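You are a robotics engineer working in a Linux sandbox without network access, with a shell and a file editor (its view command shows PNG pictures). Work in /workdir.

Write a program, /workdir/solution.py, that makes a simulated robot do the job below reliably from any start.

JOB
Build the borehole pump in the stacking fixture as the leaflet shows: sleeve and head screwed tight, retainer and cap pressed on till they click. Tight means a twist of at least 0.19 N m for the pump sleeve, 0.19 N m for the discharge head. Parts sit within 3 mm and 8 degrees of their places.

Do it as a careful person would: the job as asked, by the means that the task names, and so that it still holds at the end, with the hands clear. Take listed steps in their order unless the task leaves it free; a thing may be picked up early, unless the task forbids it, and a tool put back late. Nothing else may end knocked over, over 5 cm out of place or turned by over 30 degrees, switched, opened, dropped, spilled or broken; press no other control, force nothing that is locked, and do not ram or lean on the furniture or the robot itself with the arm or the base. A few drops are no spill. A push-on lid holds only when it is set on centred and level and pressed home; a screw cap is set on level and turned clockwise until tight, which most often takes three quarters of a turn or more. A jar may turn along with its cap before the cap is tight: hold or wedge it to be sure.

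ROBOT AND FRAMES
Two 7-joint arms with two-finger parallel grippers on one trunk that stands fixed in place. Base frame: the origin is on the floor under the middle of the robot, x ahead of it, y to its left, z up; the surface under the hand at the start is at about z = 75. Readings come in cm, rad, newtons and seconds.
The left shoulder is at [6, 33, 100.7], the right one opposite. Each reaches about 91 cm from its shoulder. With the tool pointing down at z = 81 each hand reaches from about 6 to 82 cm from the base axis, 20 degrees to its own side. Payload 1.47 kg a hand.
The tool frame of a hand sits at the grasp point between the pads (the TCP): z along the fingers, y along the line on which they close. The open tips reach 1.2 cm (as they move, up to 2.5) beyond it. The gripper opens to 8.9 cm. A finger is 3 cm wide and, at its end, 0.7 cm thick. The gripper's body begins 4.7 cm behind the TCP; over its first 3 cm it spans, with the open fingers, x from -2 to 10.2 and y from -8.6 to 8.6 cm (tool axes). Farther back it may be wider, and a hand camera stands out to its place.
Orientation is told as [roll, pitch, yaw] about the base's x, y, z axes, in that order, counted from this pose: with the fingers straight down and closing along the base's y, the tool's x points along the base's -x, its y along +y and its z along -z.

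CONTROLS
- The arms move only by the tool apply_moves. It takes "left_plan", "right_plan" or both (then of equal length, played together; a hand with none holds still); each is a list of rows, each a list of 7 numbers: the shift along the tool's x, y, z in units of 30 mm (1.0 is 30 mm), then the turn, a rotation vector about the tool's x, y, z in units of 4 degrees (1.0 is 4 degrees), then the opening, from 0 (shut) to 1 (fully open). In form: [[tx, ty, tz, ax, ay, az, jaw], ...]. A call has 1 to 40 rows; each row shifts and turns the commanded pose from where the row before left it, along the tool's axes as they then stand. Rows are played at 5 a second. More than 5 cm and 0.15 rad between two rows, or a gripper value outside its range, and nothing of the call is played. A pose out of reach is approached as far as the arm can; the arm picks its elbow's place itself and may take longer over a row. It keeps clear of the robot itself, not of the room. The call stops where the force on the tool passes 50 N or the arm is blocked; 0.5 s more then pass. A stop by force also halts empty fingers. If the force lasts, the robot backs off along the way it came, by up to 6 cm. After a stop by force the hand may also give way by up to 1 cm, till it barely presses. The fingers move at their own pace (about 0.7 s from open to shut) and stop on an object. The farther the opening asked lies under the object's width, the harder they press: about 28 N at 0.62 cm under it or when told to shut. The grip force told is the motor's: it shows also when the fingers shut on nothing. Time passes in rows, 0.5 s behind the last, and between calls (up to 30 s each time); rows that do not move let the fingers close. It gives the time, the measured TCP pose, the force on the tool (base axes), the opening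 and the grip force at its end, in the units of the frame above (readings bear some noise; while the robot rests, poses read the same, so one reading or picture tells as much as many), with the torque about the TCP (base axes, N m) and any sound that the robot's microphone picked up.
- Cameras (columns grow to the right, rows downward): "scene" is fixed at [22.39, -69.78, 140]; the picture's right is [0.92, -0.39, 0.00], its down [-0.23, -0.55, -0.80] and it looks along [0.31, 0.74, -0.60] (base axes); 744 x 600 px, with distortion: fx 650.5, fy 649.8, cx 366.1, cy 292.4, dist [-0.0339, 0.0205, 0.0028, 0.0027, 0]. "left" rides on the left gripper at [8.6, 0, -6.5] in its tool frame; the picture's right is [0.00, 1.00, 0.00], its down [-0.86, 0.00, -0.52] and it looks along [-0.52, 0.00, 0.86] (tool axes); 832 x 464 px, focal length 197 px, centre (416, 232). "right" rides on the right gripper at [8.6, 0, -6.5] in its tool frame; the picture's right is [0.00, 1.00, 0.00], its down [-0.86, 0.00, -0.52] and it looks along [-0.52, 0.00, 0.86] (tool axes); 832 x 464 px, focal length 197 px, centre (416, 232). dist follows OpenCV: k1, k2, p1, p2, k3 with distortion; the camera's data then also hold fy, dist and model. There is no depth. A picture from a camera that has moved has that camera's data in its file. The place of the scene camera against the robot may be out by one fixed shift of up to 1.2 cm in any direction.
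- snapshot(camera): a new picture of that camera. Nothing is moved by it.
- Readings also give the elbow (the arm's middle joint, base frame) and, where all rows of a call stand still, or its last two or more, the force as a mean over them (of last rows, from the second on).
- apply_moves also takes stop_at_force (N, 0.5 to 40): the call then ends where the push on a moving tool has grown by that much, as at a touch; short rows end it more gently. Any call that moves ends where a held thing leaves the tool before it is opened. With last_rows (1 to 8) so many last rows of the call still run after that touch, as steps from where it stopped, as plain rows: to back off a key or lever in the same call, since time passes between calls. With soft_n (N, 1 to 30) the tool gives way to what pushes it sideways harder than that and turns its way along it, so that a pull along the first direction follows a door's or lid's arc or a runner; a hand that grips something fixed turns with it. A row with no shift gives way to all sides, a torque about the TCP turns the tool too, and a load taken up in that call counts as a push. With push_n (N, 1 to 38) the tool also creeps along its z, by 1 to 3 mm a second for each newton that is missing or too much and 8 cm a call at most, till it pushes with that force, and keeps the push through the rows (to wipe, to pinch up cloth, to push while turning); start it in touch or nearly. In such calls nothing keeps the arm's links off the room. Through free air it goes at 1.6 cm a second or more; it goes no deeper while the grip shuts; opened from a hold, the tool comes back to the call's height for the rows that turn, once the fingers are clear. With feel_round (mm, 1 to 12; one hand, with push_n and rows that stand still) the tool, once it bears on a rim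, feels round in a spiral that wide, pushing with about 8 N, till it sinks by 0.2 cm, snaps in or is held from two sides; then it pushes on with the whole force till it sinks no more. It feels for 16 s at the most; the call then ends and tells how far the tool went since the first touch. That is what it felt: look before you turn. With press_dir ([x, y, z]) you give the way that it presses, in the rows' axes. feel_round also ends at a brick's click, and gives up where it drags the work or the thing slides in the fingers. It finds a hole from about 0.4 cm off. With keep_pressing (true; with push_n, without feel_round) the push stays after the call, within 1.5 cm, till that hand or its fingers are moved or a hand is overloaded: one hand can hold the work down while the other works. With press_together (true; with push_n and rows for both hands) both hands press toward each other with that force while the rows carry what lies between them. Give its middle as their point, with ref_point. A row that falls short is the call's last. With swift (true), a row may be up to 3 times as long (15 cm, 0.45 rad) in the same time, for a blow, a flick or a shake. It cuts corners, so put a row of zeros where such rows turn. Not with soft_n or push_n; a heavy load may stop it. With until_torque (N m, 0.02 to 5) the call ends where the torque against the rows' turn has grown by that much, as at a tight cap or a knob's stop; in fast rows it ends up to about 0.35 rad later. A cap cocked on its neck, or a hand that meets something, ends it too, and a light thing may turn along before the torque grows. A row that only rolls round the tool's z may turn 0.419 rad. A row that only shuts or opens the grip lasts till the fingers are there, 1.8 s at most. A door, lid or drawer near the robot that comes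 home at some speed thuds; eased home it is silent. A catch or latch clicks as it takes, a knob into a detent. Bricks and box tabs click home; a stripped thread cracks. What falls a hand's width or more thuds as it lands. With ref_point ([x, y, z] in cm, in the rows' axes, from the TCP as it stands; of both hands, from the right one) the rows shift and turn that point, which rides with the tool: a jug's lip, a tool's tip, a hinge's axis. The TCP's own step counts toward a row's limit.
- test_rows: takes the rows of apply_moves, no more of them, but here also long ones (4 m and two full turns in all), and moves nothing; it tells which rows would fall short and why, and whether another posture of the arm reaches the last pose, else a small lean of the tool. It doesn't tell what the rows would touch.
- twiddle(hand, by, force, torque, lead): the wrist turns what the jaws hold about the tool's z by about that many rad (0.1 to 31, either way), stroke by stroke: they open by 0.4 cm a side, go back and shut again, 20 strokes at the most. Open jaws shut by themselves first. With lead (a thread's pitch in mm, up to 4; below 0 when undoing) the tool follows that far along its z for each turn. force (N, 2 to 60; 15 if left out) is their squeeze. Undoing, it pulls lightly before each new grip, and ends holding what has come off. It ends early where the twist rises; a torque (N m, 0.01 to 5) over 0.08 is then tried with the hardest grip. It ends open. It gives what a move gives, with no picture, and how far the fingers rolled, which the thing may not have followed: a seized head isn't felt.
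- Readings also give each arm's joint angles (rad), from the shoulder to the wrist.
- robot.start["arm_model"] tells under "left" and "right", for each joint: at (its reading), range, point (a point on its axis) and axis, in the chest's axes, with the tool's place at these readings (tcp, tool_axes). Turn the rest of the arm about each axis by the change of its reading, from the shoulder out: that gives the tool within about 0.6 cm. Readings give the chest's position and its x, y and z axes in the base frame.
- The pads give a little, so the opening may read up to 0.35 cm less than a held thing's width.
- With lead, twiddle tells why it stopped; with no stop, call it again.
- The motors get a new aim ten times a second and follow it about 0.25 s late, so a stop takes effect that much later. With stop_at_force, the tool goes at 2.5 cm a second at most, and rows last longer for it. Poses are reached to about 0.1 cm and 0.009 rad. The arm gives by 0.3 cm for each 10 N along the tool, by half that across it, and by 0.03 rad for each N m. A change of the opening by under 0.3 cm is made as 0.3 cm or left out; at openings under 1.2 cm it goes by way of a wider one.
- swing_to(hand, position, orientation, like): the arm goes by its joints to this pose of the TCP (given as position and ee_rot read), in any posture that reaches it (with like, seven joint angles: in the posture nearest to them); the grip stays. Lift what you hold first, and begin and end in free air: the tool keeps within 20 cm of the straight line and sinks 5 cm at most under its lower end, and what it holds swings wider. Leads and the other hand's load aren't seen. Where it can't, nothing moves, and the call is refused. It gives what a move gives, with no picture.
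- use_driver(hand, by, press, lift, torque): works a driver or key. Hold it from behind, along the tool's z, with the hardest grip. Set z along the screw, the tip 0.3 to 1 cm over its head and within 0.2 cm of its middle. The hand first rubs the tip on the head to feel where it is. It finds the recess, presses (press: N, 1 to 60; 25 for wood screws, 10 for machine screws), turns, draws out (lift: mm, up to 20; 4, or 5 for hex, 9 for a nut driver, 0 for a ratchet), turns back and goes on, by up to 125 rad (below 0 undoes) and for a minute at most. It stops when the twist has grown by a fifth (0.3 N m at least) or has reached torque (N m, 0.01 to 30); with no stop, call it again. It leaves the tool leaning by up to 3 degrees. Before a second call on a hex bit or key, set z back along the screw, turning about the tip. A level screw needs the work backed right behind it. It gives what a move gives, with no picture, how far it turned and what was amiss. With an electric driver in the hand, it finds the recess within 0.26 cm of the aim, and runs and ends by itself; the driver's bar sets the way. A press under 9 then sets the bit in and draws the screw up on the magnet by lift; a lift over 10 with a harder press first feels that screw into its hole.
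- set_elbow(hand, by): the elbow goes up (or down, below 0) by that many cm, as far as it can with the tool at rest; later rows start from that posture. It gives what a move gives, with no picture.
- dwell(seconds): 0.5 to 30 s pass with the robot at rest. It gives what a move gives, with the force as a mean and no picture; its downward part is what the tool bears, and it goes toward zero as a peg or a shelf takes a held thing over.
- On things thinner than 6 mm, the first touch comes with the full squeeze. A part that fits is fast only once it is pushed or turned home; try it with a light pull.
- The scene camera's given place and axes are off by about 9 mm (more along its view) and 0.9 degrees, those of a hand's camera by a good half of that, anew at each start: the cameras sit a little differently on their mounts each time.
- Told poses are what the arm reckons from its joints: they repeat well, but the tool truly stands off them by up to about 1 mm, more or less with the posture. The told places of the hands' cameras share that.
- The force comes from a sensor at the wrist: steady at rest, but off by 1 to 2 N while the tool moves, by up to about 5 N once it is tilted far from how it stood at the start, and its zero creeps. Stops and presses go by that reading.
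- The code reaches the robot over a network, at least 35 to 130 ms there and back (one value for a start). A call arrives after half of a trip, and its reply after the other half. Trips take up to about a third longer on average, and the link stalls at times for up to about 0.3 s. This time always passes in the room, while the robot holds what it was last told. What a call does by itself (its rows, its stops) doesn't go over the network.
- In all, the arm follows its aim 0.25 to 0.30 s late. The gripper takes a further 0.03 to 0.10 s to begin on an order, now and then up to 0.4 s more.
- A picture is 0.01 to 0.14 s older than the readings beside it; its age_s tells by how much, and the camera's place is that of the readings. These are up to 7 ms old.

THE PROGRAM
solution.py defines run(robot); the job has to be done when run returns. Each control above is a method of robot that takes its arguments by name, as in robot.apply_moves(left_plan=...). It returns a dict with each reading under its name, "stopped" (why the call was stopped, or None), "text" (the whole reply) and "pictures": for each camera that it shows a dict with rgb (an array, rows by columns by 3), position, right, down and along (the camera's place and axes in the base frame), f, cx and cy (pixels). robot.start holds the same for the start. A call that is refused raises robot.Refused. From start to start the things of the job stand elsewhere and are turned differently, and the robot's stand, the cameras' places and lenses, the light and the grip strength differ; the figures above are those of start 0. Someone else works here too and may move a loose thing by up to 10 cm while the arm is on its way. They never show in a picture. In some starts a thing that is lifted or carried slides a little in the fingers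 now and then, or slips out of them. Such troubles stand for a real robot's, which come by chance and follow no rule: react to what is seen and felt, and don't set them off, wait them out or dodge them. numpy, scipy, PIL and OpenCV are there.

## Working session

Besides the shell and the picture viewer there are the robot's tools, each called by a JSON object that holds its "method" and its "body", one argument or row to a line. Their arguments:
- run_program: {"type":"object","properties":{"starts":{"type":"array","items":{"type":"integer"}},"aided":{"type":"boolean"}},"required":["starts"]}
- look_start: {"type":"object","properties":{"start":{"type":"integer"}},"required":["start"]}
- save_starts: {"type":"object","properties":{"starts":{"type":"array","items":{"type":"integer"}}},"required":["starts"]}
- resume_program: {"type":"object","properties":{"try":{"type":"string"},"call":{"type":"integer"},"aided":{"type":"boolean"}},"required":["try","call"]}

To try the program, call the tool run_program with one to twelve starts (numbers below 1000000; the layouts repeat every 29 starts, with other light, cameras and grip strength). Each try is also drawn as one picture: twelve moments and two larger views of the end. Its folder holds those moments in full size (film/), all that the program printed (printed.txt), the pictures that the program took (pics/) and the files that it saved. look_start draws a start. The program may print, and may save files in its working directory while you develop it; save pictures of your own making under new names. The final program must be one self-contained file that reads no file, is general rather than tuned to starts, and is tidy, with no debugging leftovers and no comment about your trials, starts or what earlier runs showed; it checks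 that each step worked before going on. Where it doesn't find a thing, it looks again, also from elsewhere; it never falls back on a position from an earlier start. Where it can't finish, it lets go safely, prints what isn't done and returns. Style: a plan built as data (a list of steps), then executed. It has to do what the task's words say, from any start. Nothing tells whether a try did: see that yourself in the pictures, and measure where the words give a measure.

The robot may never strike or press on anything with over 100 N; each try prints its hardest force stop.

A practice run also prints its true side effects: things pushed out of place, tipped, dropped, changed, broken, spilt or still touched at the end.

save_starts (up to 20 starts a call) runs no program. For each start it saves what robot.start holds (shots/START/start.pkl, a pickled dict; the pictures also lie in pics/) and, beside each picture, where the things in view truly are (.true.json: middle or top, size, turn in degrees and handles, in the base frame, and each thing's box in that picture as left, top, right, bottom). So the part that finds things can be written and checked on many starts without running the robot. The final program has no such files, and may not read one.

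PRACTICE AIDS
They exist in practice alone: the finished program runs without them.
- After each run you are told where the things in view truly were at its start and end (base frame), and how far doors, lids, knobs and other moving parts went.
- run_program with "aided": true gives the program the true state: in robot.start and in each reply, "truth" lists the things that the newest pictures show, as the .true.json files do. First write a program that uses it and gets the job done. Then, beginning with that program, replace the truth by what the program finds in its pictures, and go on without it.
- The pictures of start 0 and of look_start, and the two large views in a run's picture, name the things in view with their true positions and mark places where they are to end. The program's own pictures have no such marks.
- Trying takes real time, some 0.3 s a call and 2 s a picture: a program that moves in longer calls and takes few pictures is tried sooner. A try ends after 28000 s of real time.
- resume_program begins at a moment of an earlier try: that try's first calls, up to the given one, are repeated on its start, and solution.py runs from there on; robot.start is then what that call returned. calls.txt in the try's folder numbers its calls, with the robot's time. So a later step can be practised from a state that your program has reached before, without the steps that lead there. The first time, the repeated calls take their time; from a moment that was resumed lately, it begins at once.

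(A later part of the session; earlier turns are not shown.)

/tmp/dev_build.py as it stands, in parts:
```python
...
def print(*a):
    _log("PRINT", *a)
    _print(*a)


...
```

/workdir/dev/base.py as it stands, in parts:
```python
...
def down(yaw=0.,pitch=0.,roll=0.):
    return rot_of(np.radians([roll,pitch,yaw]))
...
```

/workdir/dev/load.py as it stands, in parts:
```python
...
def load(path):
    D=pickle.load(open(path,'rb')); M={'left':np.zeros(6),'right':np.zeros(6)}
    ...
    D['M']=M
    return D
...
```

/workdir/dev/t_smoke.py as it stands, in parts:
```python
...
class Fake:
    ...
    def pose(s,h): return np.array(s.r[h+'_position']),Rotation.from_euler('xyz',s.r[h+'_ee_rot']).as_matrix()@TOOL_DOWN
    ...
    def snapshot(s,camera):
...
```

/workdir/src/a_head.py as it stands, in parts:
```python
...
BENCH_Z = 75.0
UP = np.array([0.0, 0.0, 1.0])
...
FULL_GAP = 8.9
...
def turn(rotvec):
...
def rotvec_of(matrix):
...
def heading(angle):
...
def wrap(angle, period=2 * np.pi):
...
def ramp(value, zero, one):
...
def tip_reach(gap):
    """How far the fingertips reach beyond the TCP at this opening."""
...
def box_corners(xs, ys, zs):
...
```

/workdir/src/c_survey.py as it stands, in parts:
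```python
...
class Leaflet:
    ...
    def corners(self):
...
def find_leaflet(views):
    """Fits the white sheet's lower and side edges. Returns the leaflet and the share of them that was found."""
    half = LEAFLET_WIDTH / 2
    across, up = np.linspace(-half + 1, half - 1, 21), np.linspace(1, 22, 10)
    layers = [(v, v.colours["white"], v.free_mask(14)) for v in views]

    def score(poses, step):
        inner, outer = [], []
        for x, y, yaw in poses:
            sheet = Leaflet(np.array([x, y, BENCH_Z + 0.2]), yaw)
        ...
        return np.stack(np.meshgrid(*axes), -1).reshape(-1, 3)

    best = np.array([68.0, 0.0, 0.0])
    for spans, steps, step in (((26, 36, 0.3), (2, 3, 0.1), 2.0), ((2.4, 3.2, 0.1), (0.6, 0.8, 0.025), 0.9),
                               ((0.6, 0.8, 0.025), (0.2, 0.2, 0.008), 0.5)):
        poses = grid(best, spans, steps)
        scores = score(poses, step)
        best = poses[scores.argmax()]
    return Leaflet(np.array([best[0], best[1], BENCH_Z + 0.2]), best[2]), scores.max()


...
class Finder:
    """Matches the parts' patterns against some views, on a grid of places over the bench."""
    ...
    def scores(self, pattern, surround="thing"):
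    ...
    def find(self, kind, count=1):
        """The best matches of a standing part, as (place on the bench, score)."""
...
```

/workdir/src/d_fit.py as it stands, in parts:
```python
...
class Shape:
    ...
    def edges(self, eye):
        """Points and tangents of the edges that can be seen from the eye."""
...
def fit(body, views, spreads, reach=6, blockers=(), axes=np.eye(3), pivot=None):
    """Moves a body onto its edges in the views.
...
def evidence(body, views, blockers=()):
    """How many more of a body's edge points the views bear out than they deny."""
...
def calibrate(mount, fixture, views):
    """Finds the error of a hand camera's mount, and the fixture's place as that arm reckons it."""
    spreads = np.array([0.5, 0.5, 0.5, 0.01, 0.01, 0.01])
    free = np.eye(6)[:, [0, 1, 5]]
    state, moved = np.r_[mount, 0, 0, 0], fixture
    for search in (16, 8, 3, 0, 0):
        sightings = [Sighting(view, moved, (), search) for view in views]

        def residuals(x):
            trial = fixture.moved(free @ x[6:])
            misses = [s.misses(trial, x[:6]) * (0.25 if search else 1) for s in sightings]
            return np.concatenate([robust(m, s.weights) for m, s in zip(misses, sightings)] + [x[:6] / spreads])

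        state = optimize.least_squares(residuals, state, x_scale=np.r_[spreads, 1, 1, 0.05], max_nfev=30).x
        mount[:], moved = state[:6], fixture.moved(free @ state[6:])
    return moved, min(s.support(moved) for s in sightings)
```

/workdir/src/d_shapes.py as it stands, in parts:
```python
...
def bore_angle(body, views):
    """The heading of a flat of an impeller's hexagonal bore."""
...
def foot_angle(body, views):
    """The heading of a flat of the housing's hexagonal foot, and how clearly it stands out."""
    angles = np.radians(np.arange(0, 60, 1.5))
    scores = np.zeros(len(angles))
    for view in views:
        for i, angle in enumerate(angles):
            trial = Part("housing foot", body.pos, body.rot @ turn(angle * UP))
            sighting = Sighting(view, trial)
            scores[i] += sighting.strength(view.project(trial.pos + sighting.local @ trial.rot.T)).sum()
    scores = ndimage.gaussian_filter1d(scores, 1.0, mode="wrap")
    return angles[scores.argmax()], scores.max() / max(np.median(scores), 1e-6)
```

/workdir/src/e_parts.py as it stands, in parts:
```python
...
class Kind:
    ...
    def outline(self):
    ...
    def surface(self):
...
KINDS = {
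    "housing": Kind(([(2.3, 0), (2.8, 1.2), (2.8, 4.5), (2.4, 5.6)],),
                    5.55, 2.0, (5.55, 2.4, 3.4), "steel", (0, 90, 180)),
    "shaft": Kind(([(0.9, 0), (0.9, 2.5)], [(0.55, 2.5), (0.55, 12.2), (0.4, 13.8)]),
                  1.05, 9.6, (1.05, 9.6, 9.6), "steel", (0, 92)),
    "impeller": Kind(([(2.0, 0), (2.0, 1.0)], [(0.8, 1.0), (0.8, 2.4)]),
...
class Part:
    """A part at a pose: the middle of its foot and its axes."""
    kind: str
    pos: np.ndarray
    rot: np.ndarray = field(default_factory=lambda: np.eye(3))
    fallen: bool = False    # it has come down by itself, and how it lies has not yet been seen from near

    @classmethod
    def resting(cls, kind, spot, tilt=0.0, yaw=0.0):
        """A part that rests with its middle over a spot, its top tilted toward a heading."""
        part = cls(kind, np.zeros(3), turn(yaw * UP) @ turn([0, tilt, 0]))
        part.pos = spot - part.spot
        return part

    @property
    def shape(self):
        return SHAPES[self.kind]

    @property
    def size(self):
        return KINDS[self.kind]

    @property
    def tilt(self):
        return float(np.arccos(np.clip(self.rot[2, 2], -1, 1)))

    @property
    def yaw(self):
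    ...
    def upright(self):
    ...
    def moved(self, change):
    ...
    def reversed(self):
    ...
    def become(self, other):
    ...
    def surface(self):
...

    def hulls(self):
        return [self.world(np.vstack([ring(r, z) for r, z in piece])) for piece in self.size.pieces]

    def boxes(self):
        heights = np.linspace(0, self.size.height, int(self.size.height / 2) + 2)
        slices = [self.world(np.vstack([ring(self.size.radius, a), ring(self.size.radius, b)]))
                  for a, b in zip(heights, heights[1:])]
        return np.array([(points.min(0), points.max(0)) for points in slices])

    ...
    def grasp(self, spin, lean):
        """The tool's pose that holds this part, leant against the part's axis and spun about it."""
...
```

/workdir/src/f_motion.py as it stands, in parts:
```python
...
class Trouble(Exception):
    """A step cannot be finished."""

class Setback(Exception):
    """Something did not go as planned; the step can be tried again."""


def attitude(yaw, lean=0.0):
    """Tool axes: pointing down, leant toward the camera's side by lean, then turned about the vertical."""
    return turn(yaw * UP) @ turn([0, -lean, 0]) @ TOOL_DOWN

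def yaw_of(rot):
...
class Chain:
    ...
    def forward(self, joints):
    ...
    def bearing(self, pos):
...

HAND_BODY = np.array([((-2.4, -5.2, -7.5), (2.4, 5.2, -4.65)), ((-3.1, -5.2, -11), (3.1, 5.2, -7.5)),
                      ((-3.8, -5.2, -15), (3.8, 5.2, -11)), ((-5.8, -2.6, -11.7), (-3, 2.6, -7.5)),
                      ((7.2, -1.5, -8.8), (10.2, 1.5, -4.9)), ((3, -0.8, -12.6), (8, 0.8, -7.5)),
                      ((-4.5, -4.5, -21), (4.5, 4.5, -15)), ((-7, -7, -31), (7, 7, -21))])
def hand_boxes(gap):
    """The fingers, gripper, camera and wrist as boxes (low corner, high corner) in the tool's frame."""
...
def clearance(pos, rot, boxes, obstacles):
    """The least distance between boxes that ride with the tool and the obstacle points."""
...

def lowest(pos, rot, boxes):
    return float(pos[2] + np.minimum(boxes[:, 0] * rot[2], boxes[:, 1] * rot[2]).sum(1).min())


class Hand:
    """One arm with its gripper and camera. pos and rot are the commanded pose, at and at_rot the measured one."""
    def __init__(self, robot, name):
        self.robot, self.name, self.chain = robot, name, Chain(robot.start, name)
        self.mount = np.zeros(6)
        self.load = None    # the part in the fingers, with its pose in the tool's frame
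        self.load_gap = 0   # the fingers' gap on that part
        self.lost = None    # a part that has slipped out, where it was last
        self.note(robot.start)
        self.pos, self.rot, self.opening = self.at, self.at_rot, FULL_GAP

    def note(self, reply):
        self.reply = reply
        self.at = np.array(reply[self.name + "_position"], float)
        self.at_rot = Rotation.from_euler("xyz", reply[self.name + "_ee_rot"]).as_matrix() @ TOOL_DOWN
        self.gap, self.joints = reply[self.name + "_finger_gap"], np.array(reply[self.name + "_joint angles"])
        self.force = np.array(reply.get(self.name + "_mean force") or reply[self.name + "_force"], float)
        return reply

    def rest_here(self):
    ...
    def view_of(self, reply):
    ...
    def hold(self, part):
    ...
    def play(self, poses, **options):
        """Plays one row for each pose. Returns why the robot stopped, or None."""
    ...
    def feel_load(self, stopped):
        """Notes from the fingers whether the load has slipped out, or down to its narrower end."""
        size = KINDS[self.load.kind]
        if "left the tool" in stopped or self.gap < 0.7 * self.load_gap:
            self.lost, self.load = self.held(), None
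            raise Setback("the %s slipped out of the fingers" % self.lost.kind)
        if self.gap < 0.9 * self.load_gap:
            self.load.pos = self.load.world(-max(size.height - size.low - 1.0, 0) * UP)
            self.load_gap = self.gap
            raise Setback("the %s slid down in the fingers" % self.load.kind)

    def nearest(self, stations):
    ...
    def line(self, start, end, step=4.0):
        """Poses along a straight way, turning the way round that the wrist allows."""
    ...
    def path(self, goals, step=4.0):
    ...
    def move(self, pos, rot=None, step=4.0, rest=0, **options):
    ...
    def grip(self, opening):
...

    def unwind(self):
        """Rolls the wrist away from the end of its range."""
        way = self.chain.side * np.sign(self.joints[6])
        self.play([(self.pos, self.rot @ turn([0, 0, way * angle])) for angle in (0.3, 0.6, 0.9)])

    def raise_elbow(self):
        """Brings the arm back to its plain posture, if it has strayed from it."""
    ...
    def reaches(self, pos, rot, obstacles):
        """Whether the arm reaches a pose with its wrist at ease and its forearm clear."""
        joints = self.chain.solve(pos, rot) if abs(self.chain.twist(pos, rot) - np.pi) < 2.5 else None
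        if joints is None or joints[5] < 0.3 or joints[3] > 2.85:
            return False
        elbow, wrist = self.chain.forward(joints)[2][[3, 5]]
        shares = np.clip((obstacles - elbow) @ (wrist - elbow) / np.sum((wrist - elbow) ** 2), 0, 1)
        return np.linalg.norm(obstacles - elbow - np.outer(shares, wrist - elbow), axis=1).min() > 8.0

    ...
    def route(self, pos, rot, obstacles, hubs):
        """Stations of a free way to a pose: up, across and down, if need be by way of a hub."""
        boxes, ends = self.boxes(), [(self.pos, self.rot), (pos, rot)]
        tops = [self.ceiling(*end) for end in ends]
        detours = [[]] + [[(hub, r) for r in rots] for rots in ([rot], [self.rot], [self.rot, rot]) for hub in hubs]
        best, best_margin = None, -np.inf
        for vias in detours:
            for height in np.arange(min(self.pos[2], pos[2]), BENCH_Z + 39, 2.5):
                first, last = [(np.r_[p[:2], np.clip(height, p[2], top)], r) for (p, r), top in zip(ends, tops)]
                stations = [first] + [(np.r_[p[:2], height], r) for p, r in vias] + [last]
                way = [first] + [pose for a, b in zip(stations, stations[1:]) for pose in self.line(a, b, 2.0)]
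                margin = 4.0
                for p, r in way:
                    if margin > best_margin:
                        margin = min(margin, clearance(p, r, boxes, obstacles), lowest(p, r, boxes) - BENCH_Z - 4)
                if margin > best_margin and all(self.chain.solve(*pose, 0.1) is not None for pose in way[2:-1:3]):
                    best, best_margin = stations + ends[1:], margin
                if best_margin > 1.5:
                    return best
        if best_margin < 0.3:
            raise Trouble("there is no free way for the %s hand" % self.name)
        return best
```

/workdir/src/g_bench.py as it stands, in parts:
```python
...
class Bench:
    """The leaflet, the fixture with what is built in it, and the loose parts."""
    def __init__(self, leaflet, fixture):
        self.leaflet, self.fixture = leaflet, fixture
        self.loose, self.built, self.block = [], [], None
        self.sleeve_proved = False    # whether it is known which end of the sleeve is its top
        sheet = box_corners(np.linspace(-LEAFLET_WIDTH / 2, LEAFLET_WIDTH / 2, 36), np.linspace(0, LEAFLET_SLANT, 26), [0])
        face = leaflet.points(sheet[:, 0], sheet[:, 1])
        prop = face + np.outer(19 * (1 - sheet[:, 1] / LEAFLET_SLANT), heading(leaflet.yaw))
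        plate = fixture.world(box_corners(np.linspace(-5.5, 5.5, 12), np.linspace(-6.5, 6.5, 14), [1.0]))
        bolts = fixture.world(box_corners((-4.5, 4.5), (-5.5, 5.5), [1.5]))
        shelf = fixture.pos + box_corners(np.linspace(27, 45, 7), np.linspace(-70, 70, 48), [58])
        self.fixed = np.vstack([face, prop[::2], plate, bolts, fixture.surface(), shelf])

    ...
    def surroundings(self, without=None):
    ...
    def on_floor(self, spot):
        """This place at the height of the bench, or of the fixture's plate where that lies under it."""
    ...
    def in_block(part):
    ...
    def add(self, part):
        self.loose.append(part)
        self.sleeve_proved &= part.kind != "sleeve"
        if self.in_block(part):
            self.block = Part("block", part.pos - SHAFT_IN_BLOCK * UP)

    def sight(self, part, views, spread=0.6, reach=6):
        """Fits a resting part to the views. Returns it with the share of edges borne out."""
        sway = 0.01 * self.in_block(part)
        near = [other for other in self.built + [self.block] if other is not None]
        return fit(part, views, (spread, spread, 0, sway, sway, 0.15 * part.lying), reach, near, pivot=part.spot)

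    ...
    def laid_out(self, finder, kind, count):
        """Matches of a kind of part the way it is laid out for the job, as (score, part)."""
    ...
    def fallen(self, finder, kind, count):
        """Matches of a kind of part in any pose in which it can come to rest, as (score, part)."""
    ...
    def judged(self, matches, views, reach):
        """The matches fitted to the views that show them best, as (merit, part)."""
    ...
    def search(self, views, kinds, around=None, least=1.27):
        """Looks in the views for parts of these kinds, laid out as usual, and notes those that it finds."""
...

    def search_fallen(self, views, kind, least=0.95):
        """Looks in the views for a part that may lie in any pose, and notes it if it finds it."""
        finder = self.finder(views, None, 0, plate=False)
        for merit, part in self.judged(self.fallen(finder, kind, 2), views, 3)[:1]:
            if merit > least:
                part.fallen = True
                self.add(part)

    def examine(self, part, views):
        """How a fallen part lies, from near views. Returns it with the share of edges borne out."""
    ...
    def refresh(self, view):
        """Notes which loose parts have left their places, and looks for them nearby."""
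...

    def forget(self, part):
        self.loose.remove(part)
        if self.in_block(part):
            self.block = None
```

```bash
cd /workdir && cat dev/z_debug.py dev/fake.py dev/t_plan.py dev/load.py dev/x_trial.py dev/x_drop.py dev/drops.py dev/lg.sh
```

```text
# ================================================================ development only
import pickle as _pickle, time as _time, traceback as _traceback
_LOG = []
_REPLIES = []
_NOW = [0, 0.0]


def _r(v, n=2):
    return np.round(np.asarray(v, float), n).tolist()


def _log(*a):
    _LOG.append("[%d %.0fs] " % tuple(_NOW) + " ".join(str(x) for x in a))


class _Robot:
    def __init__(self, robot):
        self._robot, self.start, self.Refused = robot, robot.start, robot.Refused
        self._keep("start", {}, robot.start)

    def _keep(self, name, kw, reply):
        r = dict(reply)
        r["pictures"] = {c: {k: v for k, v in p.items() if k != "rgb"} for c, p in (reply.get("pictures") or {}).items()}
        _REPLIES.append((name, kw, r))

    def __getattr__(self, name):
        def call(**kw):
            _NOW[0] += 1
            try:
                reply = getattr(self._robot, name)(**kw)
            except self.Refused as e:
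                _log("REFUSED", name, e)
                _REPLIES.append((name, kw, str(e)))
                raise
            _NOW[1] = reply.get("time_s", _NOW[1])
            self._keep(name, kw, reply)
            extra = [l for l in reply["text"].split("\n") if l and not l.startswith(("left_", "right_", "chest", "time_s", "truth")) and "joints allow" not in l]
            extra = [l.split("; the commanded")[0].replace("the force on the tool changed by as much as was asked", "touch") for l in extra]
            if name != "snapshot" and (reply.get("stopped") or extra):
                h = kw.get("hand") or ("left" if "left_plan" in kw else "right")
                _log("  <%s>" % name, " | ".join(extra)[:330], "F", reply.get(h + "_force"), "T", reply.get(h + "_torque"))
            return reply
        return call


def _trace(owner, name, show):
    inner = getattr(owner, name) if not isinstance(owner, dict) else owner[name]

    def wrapped(*a, **k):
        out = inner(*a, **k)
        try:
            text = show(out, *a, **k)
            if text:
                _log(text)
        except Exception as e:
            _log("trace error", name, repr(e))
        return out
    if isinstance(owner, dict):
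        owner[name] = wrapped
    else:
        setattr(owner, name, wrapped)


def _tilt(rot):
    return _r(np.degrees(rot[:2, 2]), 1)


_trace(globals(), "fit", lambda o, b, v, s, reach=6, *a, **k: not _QUIET and "    fit %s r%s sup %.2f at %s d %s tilt %s" % (
    b.kind, reach, o[1], _r(o[0].pos), _r(o[0].pos - b.pos), _tilt(o[0].rot)))
_trace(globals(), "calibrate", lambda o, m, f, v: "calib n%d %s fixture %s yaw %.3f sup %.2f" % (
    len(v), _r(m, 3), _r(o[0].pos), rotvec_of(o[0].rot)[2], o[1]))
_trace(globals(), "foot_angle", lambda o, *a: "    foot_angle %.1f clarity %.2f" % (np.degrees(o[0]), o[1]))
_trace(globals(), "bore_angle", lambda o, *a: "    bore_angle %s" % (o,))
_trace(Bench, "search", lambda o, s, v, kinds, *a, **k: "search %s -> %s" % (
    kinds if len(kinds) < 5 else len(kinds), [(p.kind, _r(p.middle[:2], 1)) for p in s.loose if p.kind in kinds]))
_trace(Job, "choose", lambda o, *a: "choose " + ("None" if o is None else "%s %s %s spin %.0f lean %.2f" % (
    o[0].name, o[1].kind, _r(o[1].pos, 1), np.degrees(o[2]), o[3])))
_trace(Job, "close", lambda o, s, h, p: "  closed gap %.2f joints %s" % (h.gap, _r(h.joints, 1)))
_trace(Job, "sight_target", lambda o, s, h, *a: "  mouth-axis %s joints %s" % (_r(o - s.axis[h]), _r(h.joints, 1)))
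_trace(Job, "lower", lambda o, s, h, *a: "  lowered to %.2f off axis %s F %s gap %.2f" % (
    o, _r((h.held().pos - s.axis[h])[:2]), _r(h.force, 1), h.gap))
_trace(Job, "build", lambda o, s, step: "BUILT %s at %s" % (step.kind, _r(s.bench.built[-1].pos - s.axis[s.active])))
_QUIET = []
_search = Bench.search


def _quiet_search(*a, **k):
    _QUIET.append(1)
    try:
        return _search(*a, **k)
    finally:
        _QUIET.pop()


Bench.search = _quiet_search
_run, _print = run, print


def print(*a):
    _log("PRINT", *a)
    _print(*a)


def run(robot):
    t0 = _time.process_time()
    try:
        _run(_Robot(robot))
    except Exception:
        _log(_traceback.format_exc())
        _print(_traceback.format_exc()[-600:])
    _log("cpu %.0f s" % (_time.process_time() - t0))
    open("log.txt", "w").write("\n".join(_LOG) + "\n")
    _pickle.dump(_REPLIES, open("replies.pkl", "wb"))
# kinematic stand-in for the robot: checks planning code without the simulator
exec(open('/workdir/dev/load.py').read())
FIX=pickle.load(open('/workdir/dev/fix.pkl','rb'))
def truth(s):
    T={}
    for f in glob.glob(f'/workdir/shots/{s}/pics/*.true.json'):
        for t in json.load(open(f))['things']: T[(t['name'],tuple(t['centre']))]=t
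    return list(T.values())
def parts_of(things,s=0):
    out=[]
    for t in things:
        k=t['name'].split()[-1]; c=np.array(t['centre'][:2]+[75.])
        if k not in KINDS or k in('block','fixture'): continue
        out.append(Part.lying(k,c,np.radians(t['yaw']+90*(s%29 in(6,7,21)))) if k=='sleeve' else Part(k,c+0.6*UP*(k=='shaft')))
    return out
class R0:
    Refused=Exception
    def __init__(s,start): s.start=start
def job_of(s):
    st=pickle.load(open(f'/workdir/shots/{s}/start.pkl','rb')); j=Job(R0(st)); F,foot,yaw=FIX[s]
    j.bench=Bench(Leaflet(foot,yaw),Part('fixture',F))
    for p in parts_of(truth(s),s): j.bench.add(p)
    for h in j.hands:
        j.axis[h]=F
        pos=np.array([max(32.0,F[0]-16),h.chain.side*52.0,103]); h.pos=h.at=pos; h.rot=h.at_rot=attitude(h.chain.bearing(pos)+np.pi)
    return j
exec(open('/workdir/dev/fake.py').read())
def play(self,poses,**o):
    assert len(poses)
    for p,r in poses[::3]:
        if self.chain.solve(p,r,0.02) is None: BAD.append(p.round(0).tolist()); break
    ROWS[0]+=len(poses)
    if poses: self.pos,self.rot=poses[-1]; self.at,self.at_rot=poses[-1]
Hand.play=play; Hand.raise_elbow=lambda s:None
def grip(self,o): self.opening=o; self.gap=o if o>0 else self.want
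Hand.grip=grip
Job.look=lambda s,h:None; Job.confirm=lambda *a:None; Job.check_load=lambda *a:None
Job.sight_target=lambda s,h,st,v:s.axis[h]+st.entry*UP
foot_angle=lambda *a:(0.3,2); bore_angle=lambda *a:0.2
fit=lambda b,*a,**k:(b,1)
Job.screw=Job.click=Job.rest
_pick=Job.pick
def pick(s,h,p,spin,lean):
    h.want=KINDS[p.kind].width; MSG.append(f'{p.kind[:3]}{h.name[0].upper()}'+(f'{np.degrees(lean):.0f}' if lean else '')); _pick(s,h,p,spin,lean)
Job.pick=pick
_van=Job.vantage
def van(*a):
    o=_van(*a)
    if o is None: MSG.append('(novantage)')
    return o
Job.vantage=van
_low=Job.lower
Job.lower=lambda s,h,st,f=6:_low(s,h,st[:-1]+[(st[-1][0]+0.5*UP,0.12)],f)
for s in (map(int,sys.argv[1:]) if len(sys.argv)>1 else range(29)):
    j=job_of(s); j.active=j.hands[0]; MSG=[]; BAD=[]; ROWS=[0]; t0=time.time()
    n=len(j.bench.loose)
    for k in j.missing(): MSG.append('no-'+k); 
    plan=list(PLAN)
    try:
        for st in PLAN:
            if not [p for p in j.bench.loose if p.kind==st.kind]:
                j.bench.built.append(Part(st.kind,j.bench.fixture.pos+st.seat*UP)); continue
            j.build(st)
        j.park(j.active)
    except (Trouble,Setback) as e: MSG.append('!!! '+str(e))
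    print(s,' '.join(MSG),BAD[:2] or '',ROWS[0],'%.0fs'%(time.time()-t0),flush=True)
import sys,time,pickle,glob,json; sys.path.insert(0,'dev')
exec(''.join(open(f).read() for f in sorted(glob.glob('/workdir/src/*.py'))))
np.set_printoptions(precision=3,suppress=True,linewidth=160)
def crop(v,P,w=70,s=3,draw=None):
    u,vv=v.project(P); M=np.array([[-s,0,s*(u+w)],[0,-s,s*(vv+w)]],float)
    im=cv2.warpAffine(v.rgb[:,:,::-1].astype(np.uint8),M,(int(2*w*s),int(2*w*s)),flags=cv2.INTER_CUBIC)
    for pts,col in (draw or []):
        for q in np.asarray(pts).reshape(-1,2)@M[:,:2].T+M[:,2]: cv2.circle(im,(int(round(q[0]*16)),int(round(q[1]*16))),14,col,-1,cv2.LINE_AA,4)
    return im
def sheet(ims,n,name='view/a.png'):
    ims=list(ims)
    while len(ims)%n: ims.append(np.zeros_like(ims[0]))
    cv2.imwrite(name,np.vstack([np.hstack(ims[i:i+n]) for i in range(0,len(ims),n)]))
def load(path):
    D=pickle.load(open(path,'rb')); M={'left':np.zeros(6),'right':np.zeros(6)}
    for o in D['out']: o['v']=View(o['pic'],o['pos'],o['rot'],o['gap'],M[o['hand']])
    D['M']=M
    return D
def true_pos(o,kind):
    c=[t for t in o['truth'] if t['name'].endswith(kind)]
    if not c: return None
    t=min(c,key=lambda t:np.linalg.norm(np.array(t['centre'][:2])-o['pos'][:2]))
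    return np.array(t['centre'][:2]+[75.]),np.radians(t['yaw'])
def overlay(v,b,w=70,s=3,blockers=(),at=None):
    g=Sighting(v,b,blockers)
    px=v.project(b.pos+g.local@b.rot.T)
    return crop(v,b.pos+b.rot[:,2]*1.5 if at is None else at,w,s,[(px,(0,0,255)),(g.found[g.weights>0.3],(0,255,0))])
def calib(D):
    D['fix']={}
    for h in ('left','right'):
        vs=[o['v'] for o in D['out'] if o['tag']=='fixture' and o['hand']==h]
        b,q=calibrate(D['M'][h],Body(SHAPES['fixture'],D['F']),vs); D['fix'][h]=b
        print(h,len(vs),D['M'][h],b.pos,rotvec_of(b.rot),round(q,2))
import re,os
class Run:
        s.path='/workdir/runs/'+path; s.R=pickle.load(open(s.path+'/replies.pkl','rb')); s.M={'left':np.zeros(6),'right':np.zeros(6)}; s.axis={}
        s.log=open(s.path+'/log.txt').read().split('\n')
        for l in s.log:
            m=re.match(r'\[(\d+) .*calib n\d+ (\[.*?\]) fixture (\[.*?\])',l)
            if m:
                n=int(m[1]); h=[r for r in s.R[:n+1] if r[0]=='snapshot'][-1][1]['camera']; s.M[h][:]=eval(m[2]); s.axis[h]=np.array(eval(m[3]))
    def shots(s): return [i for i,r in enumerate(s.R) if r[0]=='snapshot']
    def view(s,n,h=None):
        name,kw,r=s.R[n]; h=h or kw['camera']; pic=dict(r['pictures'][h])
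        k=sum(1 for q in s.R[1:n+1] if not isinstance(q[2],str))
        fs=sorted(glob.glob(s.path+'/pics/*_%s.png'%h)); idx=[i for i,q in enumerate(s.R) if not isinstance(q[2],str) and h in q[2]['pictures']].index(n)
        pic['rgb']=cv2.imread(fs[idx])[:,:,::-1]
        truth=r.get('truth'); r=[q[2] for q in s.R[:n+1] if not isinstance(q[2],str) and h+'_position' in q[2]][-1]
        v=View(pic,np.array(r[h+'_position']),Rotation.from_euler('xyz',r[h+'_ee_rot']).as_matrix()@TOOL_DOWN,r[h+'_finger_gap'],s.M[h]); v.truth=truth; v.hand=h
        return v

def _run(robot):
    job = Job(robot); job.survey()
    job.restand(job.seek("sleeve"))
    sleeve = job.bench.parts("sleeve")[0]
    foot = sleeve.pos + 11.9 * UP
    choice = job.choose(job.seek("head"), UPRIGHT_ONLY, lambda hand, load: job.placing(hand, load, foot, 4, SPINS) is not None)
    job.pick(*choice); hand = choice[0]
    spin = job.placing(hand, hand.load, foot, 4, SPINS)
    pos, rot = job.pose_for(hand.load, sleeve.pos + 15 * UP, spin)
    job.travel(hand, pos + 3.5 * heading(yaw_of(rot)), rot)
    view = job.look(hand); job.check_load(hand, view)
    fitted, support = fit(sleeve, [view], (0.3, 0.3, 0, 0, 0, 0), 6, [hand.held()])
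    hand.move(*job.pose_for(hand.load, fitted.pos + 15 * UP, spin), step=1.5)
    job.bring(hand, fitted.pos + 13.9 * UP, spin)
    f0 = hand.force
    h = job.lower(hand, [(fitted.pos + 11.2 * UP, 0.12)], 5.0)
    t = [(x["centre"], x.get("tilt")) for x in job.robot.snapshot(camera=hand.name)["truth"] if "sleeve" in x["name"] or "head" in x["name"]]
    print("height %.2f" % h, t, "F0", f0, "F", hand.force)
    for up in (0.5, 0.5, 1.0, 2.0):
        hand.move(hand.pos + up * UP, step=0.15, rest=3)
        print("up", round(hand.held().pos[2] - 75, 2), hand.force)
    t = [(x["centre"], x.get("tilt")) for x in job.robot.snapshot(camera=hand.name)["truth"] if "sleeve" in x["name"] or "head" in x["name"]]
    print(t)

def _run(robot):
    job = Job(robot); job.survey()
    rng = np.random.default_rng(int(job.bench.fixture.pos.sum() * 1000))
    natural = int(job.bench.leaflet.foot[1] * 100) % 3 == 0
    kinds = ["cap", "retainer", "bearing", "diffuser", "impeller", "poppet", "head", "housing", "shaft", "diffuser", "impeller"]
    done = []
    for kind in kinds:
        try:
            parts = [p for p in job.bench.parts(kind) if p not in done]
            choice = job.choose(parts, (0.0, -0.26), lambda hand, load: job.free_spot(hand, load) is not None) if parts else None
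            if not choice: continue
            job.pick(*choice); hand = choice[0]
            spot, spin = job.free_spot(hand, hand.load)
            height = rng.uniform(8, 20)
            pos, rot = job.pose_for(hand.load, spot + (height + 4 * (not natural)) * UP, spin)
            if not natural:
                for lean in (rng.uniform(1.0, 1.9), 1.2, 0.9, 0.6):
                    r = attitude(job.hands[hand is job.hands[1]].chain.bearing(pos) + np.pi + 0.0, -lean)
                    if hand.reaches(pos, r, job.bench.fixed): rot = r; break
            job.travel(hand, pos + [-4, 0, 0], rot)
            hand.load = None; hand.opening = hand.gap + 2
            hand.move(pos + [4, 0, 0], step=3, rest=6)
            job.travel(hand, spot + [-8, 0, 30], attitude(hand.chain.bearing(spot) + np.pi, -0.2))
            truth = [t for t in robot.snapshot(camera=hand.name)["truth"] if t["name"].endswith(kind)]
            known = [p.pos[:2] for p in job.bench.parts(kind)]
            truth = [t for t in truth if all(np.linalg.norm(k - t["centre"][:2]) > 1.5 for k in known)]
            if not truth:
                _log("DROP", kind, natural, "h %.0f" % height, "gone"); continue
            t = truth[0]; c = np.array(t["centre"])
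            _log("DROP", kind, natural, "h %.0f" % height, "tilt", t.get("tilt"), "went %.1f" % np.linalg.norm((c - spot)[:2]), t["centre"], t["foot_top_z"])
            if c[2] < 74: continue
            part = Part(kind, np.r_[c[:2], 75]) if kind != "shaft" else Part.lying(kind, np.r_[c[:2], 75], np.radians(t["yaw"]))
            job.bench.loose.append(part); done.append(part)
            for twist in (2.3, 4.0):
                pose = job.vantage(hand, c, 17, 0.95, 0.0, twist + np.radians([0, 20, -20, 40, -40]))
                if pose:
                    job.travel(hand, *pose); job.look(hand); _log("CLOSE", kind, t["centre"])
        except (Setback, Trouble) as e:
            _log("skip", kind, e); job.active.load = None; job.active.grip(8)
exec(open('/workdir/dev/load.py').read())
def drops(run='016'):
    out=[]
    for d in sorted(glob.glob('/workdir/runs/%s_start*'%run)):
        r=Run(d.split('/')[-1])
        for l in r.log:
            m=re.match(r'\[(\d+) .*DROP (\w+) .* tilt (\S+) went \S+ (\[.*?\])',l)
            if m: out.append(dict(run=r,n=int(m[1]),kind=m[2],tilt=float(m[3]),centre=np.array(eval(m[4])),close=[]))
            m=re.match(r'\[(\d+) .*CLOSE',l)
            if m: out[-1]['close'].append(int(m[1]))
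    return out
#!/bin/bash
# lg.sh run [from-call] [to-call]: the log without routine lines
awk -v a=${2:-0} -v b=${3:-99999} '{n=substr($1,2)+0} n>=a && n<=b' /workdir/runs/$1/log.txt | grep -v "touch F" | sed 's/ tilt \[0.0, 0.0\]//; s/  */ /g' | cut -c1-${W:-210}
```

View /workdir/start0/pics/000_scene.png

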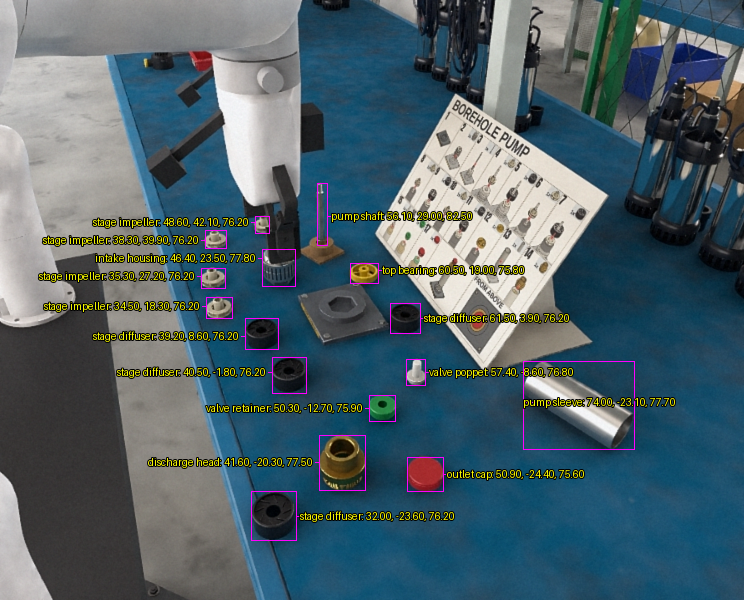

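```bash
cd /workdir && grep -h -E "twiddle|snap|no snap" runs/012_start8/log.txt runs/012_start7/log.txt | cut -c1-400; grep -h "other arm" runs/012_start11/log.txt | head -3 | cut -c1-300; grep -B6 -m1 "other arm" runs/012_start11/log.txt | cut -c1-200
```

```text
[256 540s]   <twiddle> fingers rolled: 18.5 | strokes: 7 F [-0.1, -0.4, -0.3] T [0.06, -0.02, -0.01]
[257 561s]   <twiddle> fingers rolled: 0.192 | strokes: 2 | stopped: the twist at the wrist rose to the torque asked for F [-0.2, -0.6, -0.2] T [0.09, -0.03, -0.01]
[274 648s]   <twiddle> fingers rolled: 18.5 | strokes: 7 F [0.0, -0.5, -0.1] T [0.07, 0.0, -0.01]
[275 669s]   <twiddle> fingers rolled: 0.175 | strokes: 2 | stopped: the twist at the wrist rose to the torque asked for F [-0.1, -0.6, -0.2] T [0.08, -0.01, -0.01]
[310 726s]   <apply_moves> heard: snap F [-1.6, -2.9, 23.8] T [0.02, 0.06, -0.03]
[329 760s]   <apply_moves> heard: snap F [-3.2, 1.6, 25.4] T [-0.05, 0.01, -0.02]
[259 568s]   <twiddle> fingers rolled: 18.326 | strokes: 7 F [-0.4, 0.3, -0.4] T [-0.05, -0.06, 0.02]
[260 588s]   <twiddle> fingers rolled: 0.454 | strokes: 2 | stopped: the twist at the wrist rose to the torque asked for F [-0.6, 0.2, -0.1] T [-0.05, -0.09, 0.01]
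[276 675s]   <twiddle> fingers rolled: 18.326 | strokes: 7 F [-0.9, 0.5, -0.1] T [-0.07, -0.13, 0.02]
[277 697s]   <twiddle> fingers rolled: 0.349 | strokes: 2 | stopped: the twist at the wrist rose to the torque asked for F [-0.8, 0.3, 0.2] T [-0.05, -0.12, 0.02]
[381 844s] PRINT no snap
[400 880s]   <apply_moves> heard: snap, snap F [-1.8, 1.2, 26.5] T [0.09, 0.14, -0.03]
[233 462s]   <apply_moves> left hand out of reach, approached as far as the arm can: row 13 (row 13: the arm would meet the other arm; short by 3.1 cm and 0.0 rad) F [0.2, -0.1, -0.2] T [0.05, 0.02, 0.02]
[234 463s]   <apply_moves> left hand out of reach, approached as far as the arm can: row 2 (row 2: the arm would meet the other arm; short by 3.1 cm and 0.0 rad) F [0.3, -0.1, -0.4] T [0.05, 0.01, 0.03]
[235 464s]   <apply_moves> left hand out of reach, approached as far as the arm can: row 2 (row 2: the arm would meet the other arm; short by 3.1 cm and 0.0 rad) F [0.2, -0.2, -0.4] T [0.06, -0.01, 0.03]
[229 455s]   <apply_moves> stopped in row 20 (left hand): touch F [-0.3, -0.3, 0.7] T [0.01, -0.05, 0.03]
[229 455s]   lowered to 16.26 off axis [0.05, -0.05] F [-0.3, -0.3, 0.7] gap 4.72
[232 458s]     fit bearing r5 sup 0.91 at [48.05, -0.06, 91.24] d [0.03, 0.02, 0.04] tilt [-0.4, 0.1]
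[232 458s] BUILT bearing at [0.03, -0.04, 16.2]
[232 458s] choose None
[232 458s] choose left sleeve [39.9, -14.4, 77.7] spin 180 lean 0.79
[233 462s]   <apply_moves> left hand out of reach, approached as far as the arm can: row 13 (row 13: the arm would meet the other arm; short by 3.1 cm and 0.0 rad) F [0.2, -0.1, -0.2] T [0.05, 0.02, 0
```

```bash
cd /workdir && git init -q 2>/dev/null; cp src/h_job.py /tmp/h_job_old.py && rm src/h_job.py && cat > src/h_plan.py <<'EOF'


# ---------------------------------------------------------------- the plan

@dataclass(frozen=True)
class Step:
    """One step of the leaflet. Heights are those of the part's foot over the bench."""
    kind: str
    onto: str                  # the part that it is lined up with
    entry: float               # where it first meets that part
    seat: float                # where it comes to rest
    slack: float = 0.3         # how far from its seat it may seem to stand
    finish: str = "release"    # or "screw" or "click"
    sinks: float = 0.0         # how much farther that takes it
    key: float = 0.0           # for a hexagon: its misfit for each rad that it is turned amiss
    leans: tuple = (0.0, -0.26, -0.52, -0.75, 0.26, 0.52)    # of the tool against the part's axis, the best first
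    trial: "Step" = None       # a trial fit that tells which end of the part is its top
    on_bench: bool = False     # done on a part that stands loose


STAGE_FLOOR, STAGE_HEIGHT, SHAFT_TIP = 6.6, 2.4, 17.8
PAST_SHAFT = (-0.6, -0.68, 0.6, -0.78)    # leans that let the bare shaft pass beside the gripper
STRAIGHT = (0.0,)
THREAD = 18.7                             # how far a threaded part turns till it is tight

# The head rests on the thread in the sleeve's top, and sinks to its shoulder in the other end.
HEAD_IN_SLEEVE = Step("head", "sleeve", 13.4, 12.38, 0.45, sinks=0.5, leans=STRAIGHT, on_bench=True)


def stage(number):
    seat = STAGE_FLOOR + number * STAGE_HEIGHT
    leans = PAST_SHAFT if number < 2 else Step.leans
    return [Step("impeller", "shaft", SHAFT_TIP, seat, key=0.8, leans=leans),
            Step("diffuser", "shaft", SHAFT_TIP, seat, leans=leans)]


PLAN = [
    Step("housing", "fixture", 2.2, 1.0, 0.45, key=2.0),
    Step("shaft", "housing", 6.6, 4.0, 0.9),
    *stage(0), *stage(1), *stage(2), *stage(3),
    Step("bearing", "shaft", SHAFT_TIP, 16.2),
    Step("sleeve", "bearing", 17.5, 6.15, 0.35, "screw", 0.55, leans=STRAIGHT, trial=HEAD_IN_SLEEVE),
    Step("head", "sleeve", 19.0, 17.95, 0.35, "screw", 0.45, leans=STRAIGHT),
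    Step("poppet", "head", 22.5, 19.6, 1.0),
    Step("retainer", "head", 22.9, 21.97, 0.25, "click", 0.1, leans=STRAIGHT),
    Step("cap", "retainer", 23.65, 22.9, 0.22, "click", 0.2, leans=STRAIGHT),
]
EOF
cat > src/i_scout.py <<'EOF'


# ---------------------------------------------------------------- moving about and looking

CAMERA = np.array([8.6, 0.0, -6.5])
LOOKOUTS = np.array([(-3, 8), (-3, -8), (0, 32), (0, -32), (12, 34), (12, -34), (-12, 44), (-12, -44)], float)


class Scout:
    """Moves the hands about, one at a time, and keeps up with where things are."""

    def __init__(self, robot):
        self.robot = robot
        self.hands = [Hand(robot, name) for name in ("left", "right")]
        self.active = self.hands[1]
        self.bench = None
        self.axis = {}          # the fixture's middle as each arm reckons it
        self.key_angle = 0.0    # heading of a flat of the hexagon that the next keyed part has to match

    def other(self, hand):
        return self.hands[hand is self.hands[0]]

    def hand_for(self, place):
        return self.hands[int(place[1] < self.bench.fixture.pos[1])]

    def obstacles(self, hand):
        return np.vstack([self.bench.obstacles(), *self.other(hand).hulls()])

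    def travel(self, hand, pos, rot):
        front = max(self.bench.fixture.pos[0] - 12, 38.0)
        hubs = [np.array([front, y, 0]) for y in (self.bench.fixture.pos[1], pos[1], hand.pos[1])]
        stations = hand.route(pos, rot, self.obstacles(hand), hubs)
        stopped = hand.play(hand.path(stations) + stations[-1:])
        if stopped:
            raise Setback("the %s hand was stopped on its way: %s" % (hand.name, stopped))

    def park(self, hand):
        pos = np.array([max(32.0, self.bench.fixture.pos[0] - 16), hand.chain.side * 52.0, BENCH_Z + 28])
        self.travel(hand, pos, attitude(hand.chain.bearing(pos) + np.pi))
        hand.raise_elbow()

    def use(self, hand):
        if hand is not self.active:
            self.park(self.active)
        self.active = hand

    def look(self, hand):
        view = hand.view_of(self.robot.snapshot(camera=hand.name))
        view.screens = self.other(hand).hulls()
        return view

    def look_from(self, hand, poses):
        """A picture from the first of these poses that the hand can go to, as a list of one or none."""
        for pos, rot in poses:
            self.use(hand)
            try:
                self.travel(hand, pos, rot)
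            except NoWay:
                continue
            return [self.look(hand)]
        return []

    def glance(self, hand, target, twist, elevation, lean, distances, spread=0.8):
        """A picture from near of a target, with nothing in the line of sight."""
        obstacles, boxes = self.obstacles(hand), hand.boxes()

        def vantages():
            for distance in distances:
                for aside in sorted(np.arange(-spread, spread + 0.01, spread / 4), key=abs):
                    yaw = hand.chain.bearing(target) + twist + aside
                    rot, sight = attitude(yaw, lean), np.sin(elevation) * UP - np.cos(elevation) * heading(yaw)
                    pos, along = target + distance * sight - rot @ CAMERA, (obstacles - target) @ sight
                    hiding = (along > 4.5) & (along < distance) & (obstacles[:, 2] > BENCH_Z + 1.5) \
                        & (np.linalg.norm(np.cross(obstacles - target, sight), axis=1) < 1.5)
                    if not hiding.any() and headroom(pos, rot, boxes, obstacles) > 1.0 \
                            and hand.reaches(pos, rot, obstacles):
                        yield pos, rot

        return self.look_from(hand, vantages())

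    def glances(self, hand, target, elevation):
        """Pictures from near of a target, from two sides."""
        return [view for twist in (2.3, 4.0) for view in self.glance(hand, target, twist, elevation, 0.0, (17, 21, 25))]

    def overview(self, hand, offset):
        """A picture from high over a place of the bench, given against the fixture."""
        eye, fixed = self.bench.fixture.pos + np.r_[offset, 37.0], self.bench.fixed
        yaws = [np.pi * (1 + hand.chain.side / 2), np.pi]
        rots = [attitude(yaw, lean) for lean in (-0.3, -0.55) for yaw in yaws[::1 if abs(offset[1]) > 15 else -1]]
        poses = [(eye - rot @ CAMERA, rot) for rot in rots]
        return self.look_from(hand, (pose for pose in poses
                                     if hand.reaches(*pose, fixed) and clearance(*pose, hand.boxes(), fixed) > 2))

    def missing(self):
        kinds = [step.kind for step in PLAN]
        for part in self.bench.built + self.bench.loose + [hand.load for hand in self.hands if hand.load]:
            if part.kind in kinds:
                kinds.remove(part.kind)
        return kinds

    def lay_out(self, views):
        leaflet = find_leaflet(views)
        spot = Finder(views, (30, -25), (80, 35), [leaflet.corners()]).find("fixture")[0][0]
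        self.bench = Bench(leaflet, Part("fixture", spot))

    def survey(self):
        """Finds the leaflet, the fixture and the parts, and the errors of the cameras' mounts."""
        seen = {hand: [hand.view_of(self.robot.start)] for hand in self.hands}
        for hand in self.hands:
            hand.unwind()
        for _ in range(3):
            self.lay_out(seen[self.hands[0]] + seen[self.hands[1]])
            supports = []
            for hand in self.hands:
                for ahead, aside in ((0, 32), (-3, 8)):
                    seen[hand] += self.overview(hand, (ahead, hand.chain.side * aside))
                hand.mount[:] = 0
                fixture, support = calibrate(hand.mount, self.bench.fixture, seen[hand])
                self.axis[hand] = fixture.pos
                supports.append(support)
            if min(supports) > 0.5:
                break
        else:
            raise Trouble("the fixture is not to be seen")
        self.bench = Bench(self.bench.leaflet, Part("fixture", np.mean(list(self.axis.values()), 0)))
        self.bench.search([view for hand in self.hands for view in seen[hand][1:]], self.missing())
        for hand in self.hands[::-1]:
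            self.calibrate(hand, seen[hand][1:])

    def calibrate(self, hand, views):
        for twist, elevation, lean in ((np.pi, 1.3, -0.2), (1.7, 0.9, 0.0), (4.6, 0.8, 0.3)):
            views = views + self.glance(hand, self.axis[hand] + 2 * UP, twist, elevation, lean, (16, 20, 24, 28))
        fixture = calibrate(hand.mount, Part("fixture", self.axis[hand]), views)[0]
        self.axis[hand], self.key_angle = fixture.pos, rotvec_of(fixture.rot)[2]

    def seek(self, kind):
        """The loose parts of a kind. While one of them is missing, it looks from place after place."""
        bench, views, checked = self.bench, [], []
        last = (bench.last_seen.get(kind, bench.fixture.pos) - bench.fixture.pos)[:2]
        for offset in [last] + sorted(LOOKOUTS, key=lambda offset: np.linalg.norm(offset - last)):
            if kind in self.missing():
                views += self.overview(self.hands[int(offset[1] < 0)], offset)
                bench.search(views[-1:], [other for other in self.missing() if other not in bench.dropped])
                if kind in bench.dropped:
                    self.seek_fallen(kind, views[-2:], checked)
        if not bench.parts(kind):
            self.seek_fallen(kind, views, checked)
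        if not bench.parts(kind):
            raise Trouble("the %s is not to be seen" % kind)
        return bench.parts(kind)

    def seek_fallen(self, kind, views, checked):
        """Inspects the places, not yet checked, where the views seem to show this kind of part in any pose."""
        for part in self.bench.suspects(views, kind):
            if all(np.linalg.norm(part.middle - place) > 3 for place in checked):
                checked.append(part.middle)
                if self.inspect(part):
                    return

    def inspect(self, part):
        """Looks from near at a part that may have fallen here, and notes how it lies. Returns whether it is there."""
        self.bench.loose.append(part)
        try:
            hand = self.hand_for(part.middle)
            views = self.glances(hand, part.middle, 0.95) or self.glances(self.other(hand), part.middle, 0.95)
        finally:
            self.bench.loose.remove(part)
        found, support = self.bench.examine(part, views) if views else (part, 0)
        if support > 0.55:
            self.bench.add(found)
        return support > 0.55

    def confirm(self, part, view, reach=7, blockers=()):
        """Sets a loose part to where this view shows it."""
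        self.bench.refresh(view)
        if part not in self.bench.loose:
            raise Setback("the %s has been moved" % part.kind)
        fitted, support = self.bench.sight(part, [view], reach=reach, blockers=blockers)
        if support < 0.4:
            self.bench.forget(part)
            self.bench.search([view], [part.kind], part.pos)
            raise Setback("the %s is not where it was seen" % part.kind)
        part.become(fitted)
EOF
cat > src/j_handler.py <<'EOF'


# ---------------------------------------------------------------- picking up and setting down

SPINS = np.radians(np.arange(0, 360, 15))
RELEASES = (0.79, 0.58, -1.05, 1.05, -0.79, -1.3, 1.3, -1.57, 1.57)    # leans of the tool when it has turned a part
QUARTER = np.radians(92)                                               # the most that one grasp turns a part


def pose_for(load, spot, spin, tilt=0.0):
    """The tool's pose that holds its load over a spot, upright or tilted so that the tool leans less."""
    rot = turn(spin * UP) @ load.rot.T
    rot = rot @ turn([0, -np.sign(rot[2, 0]) * tilt, 0])
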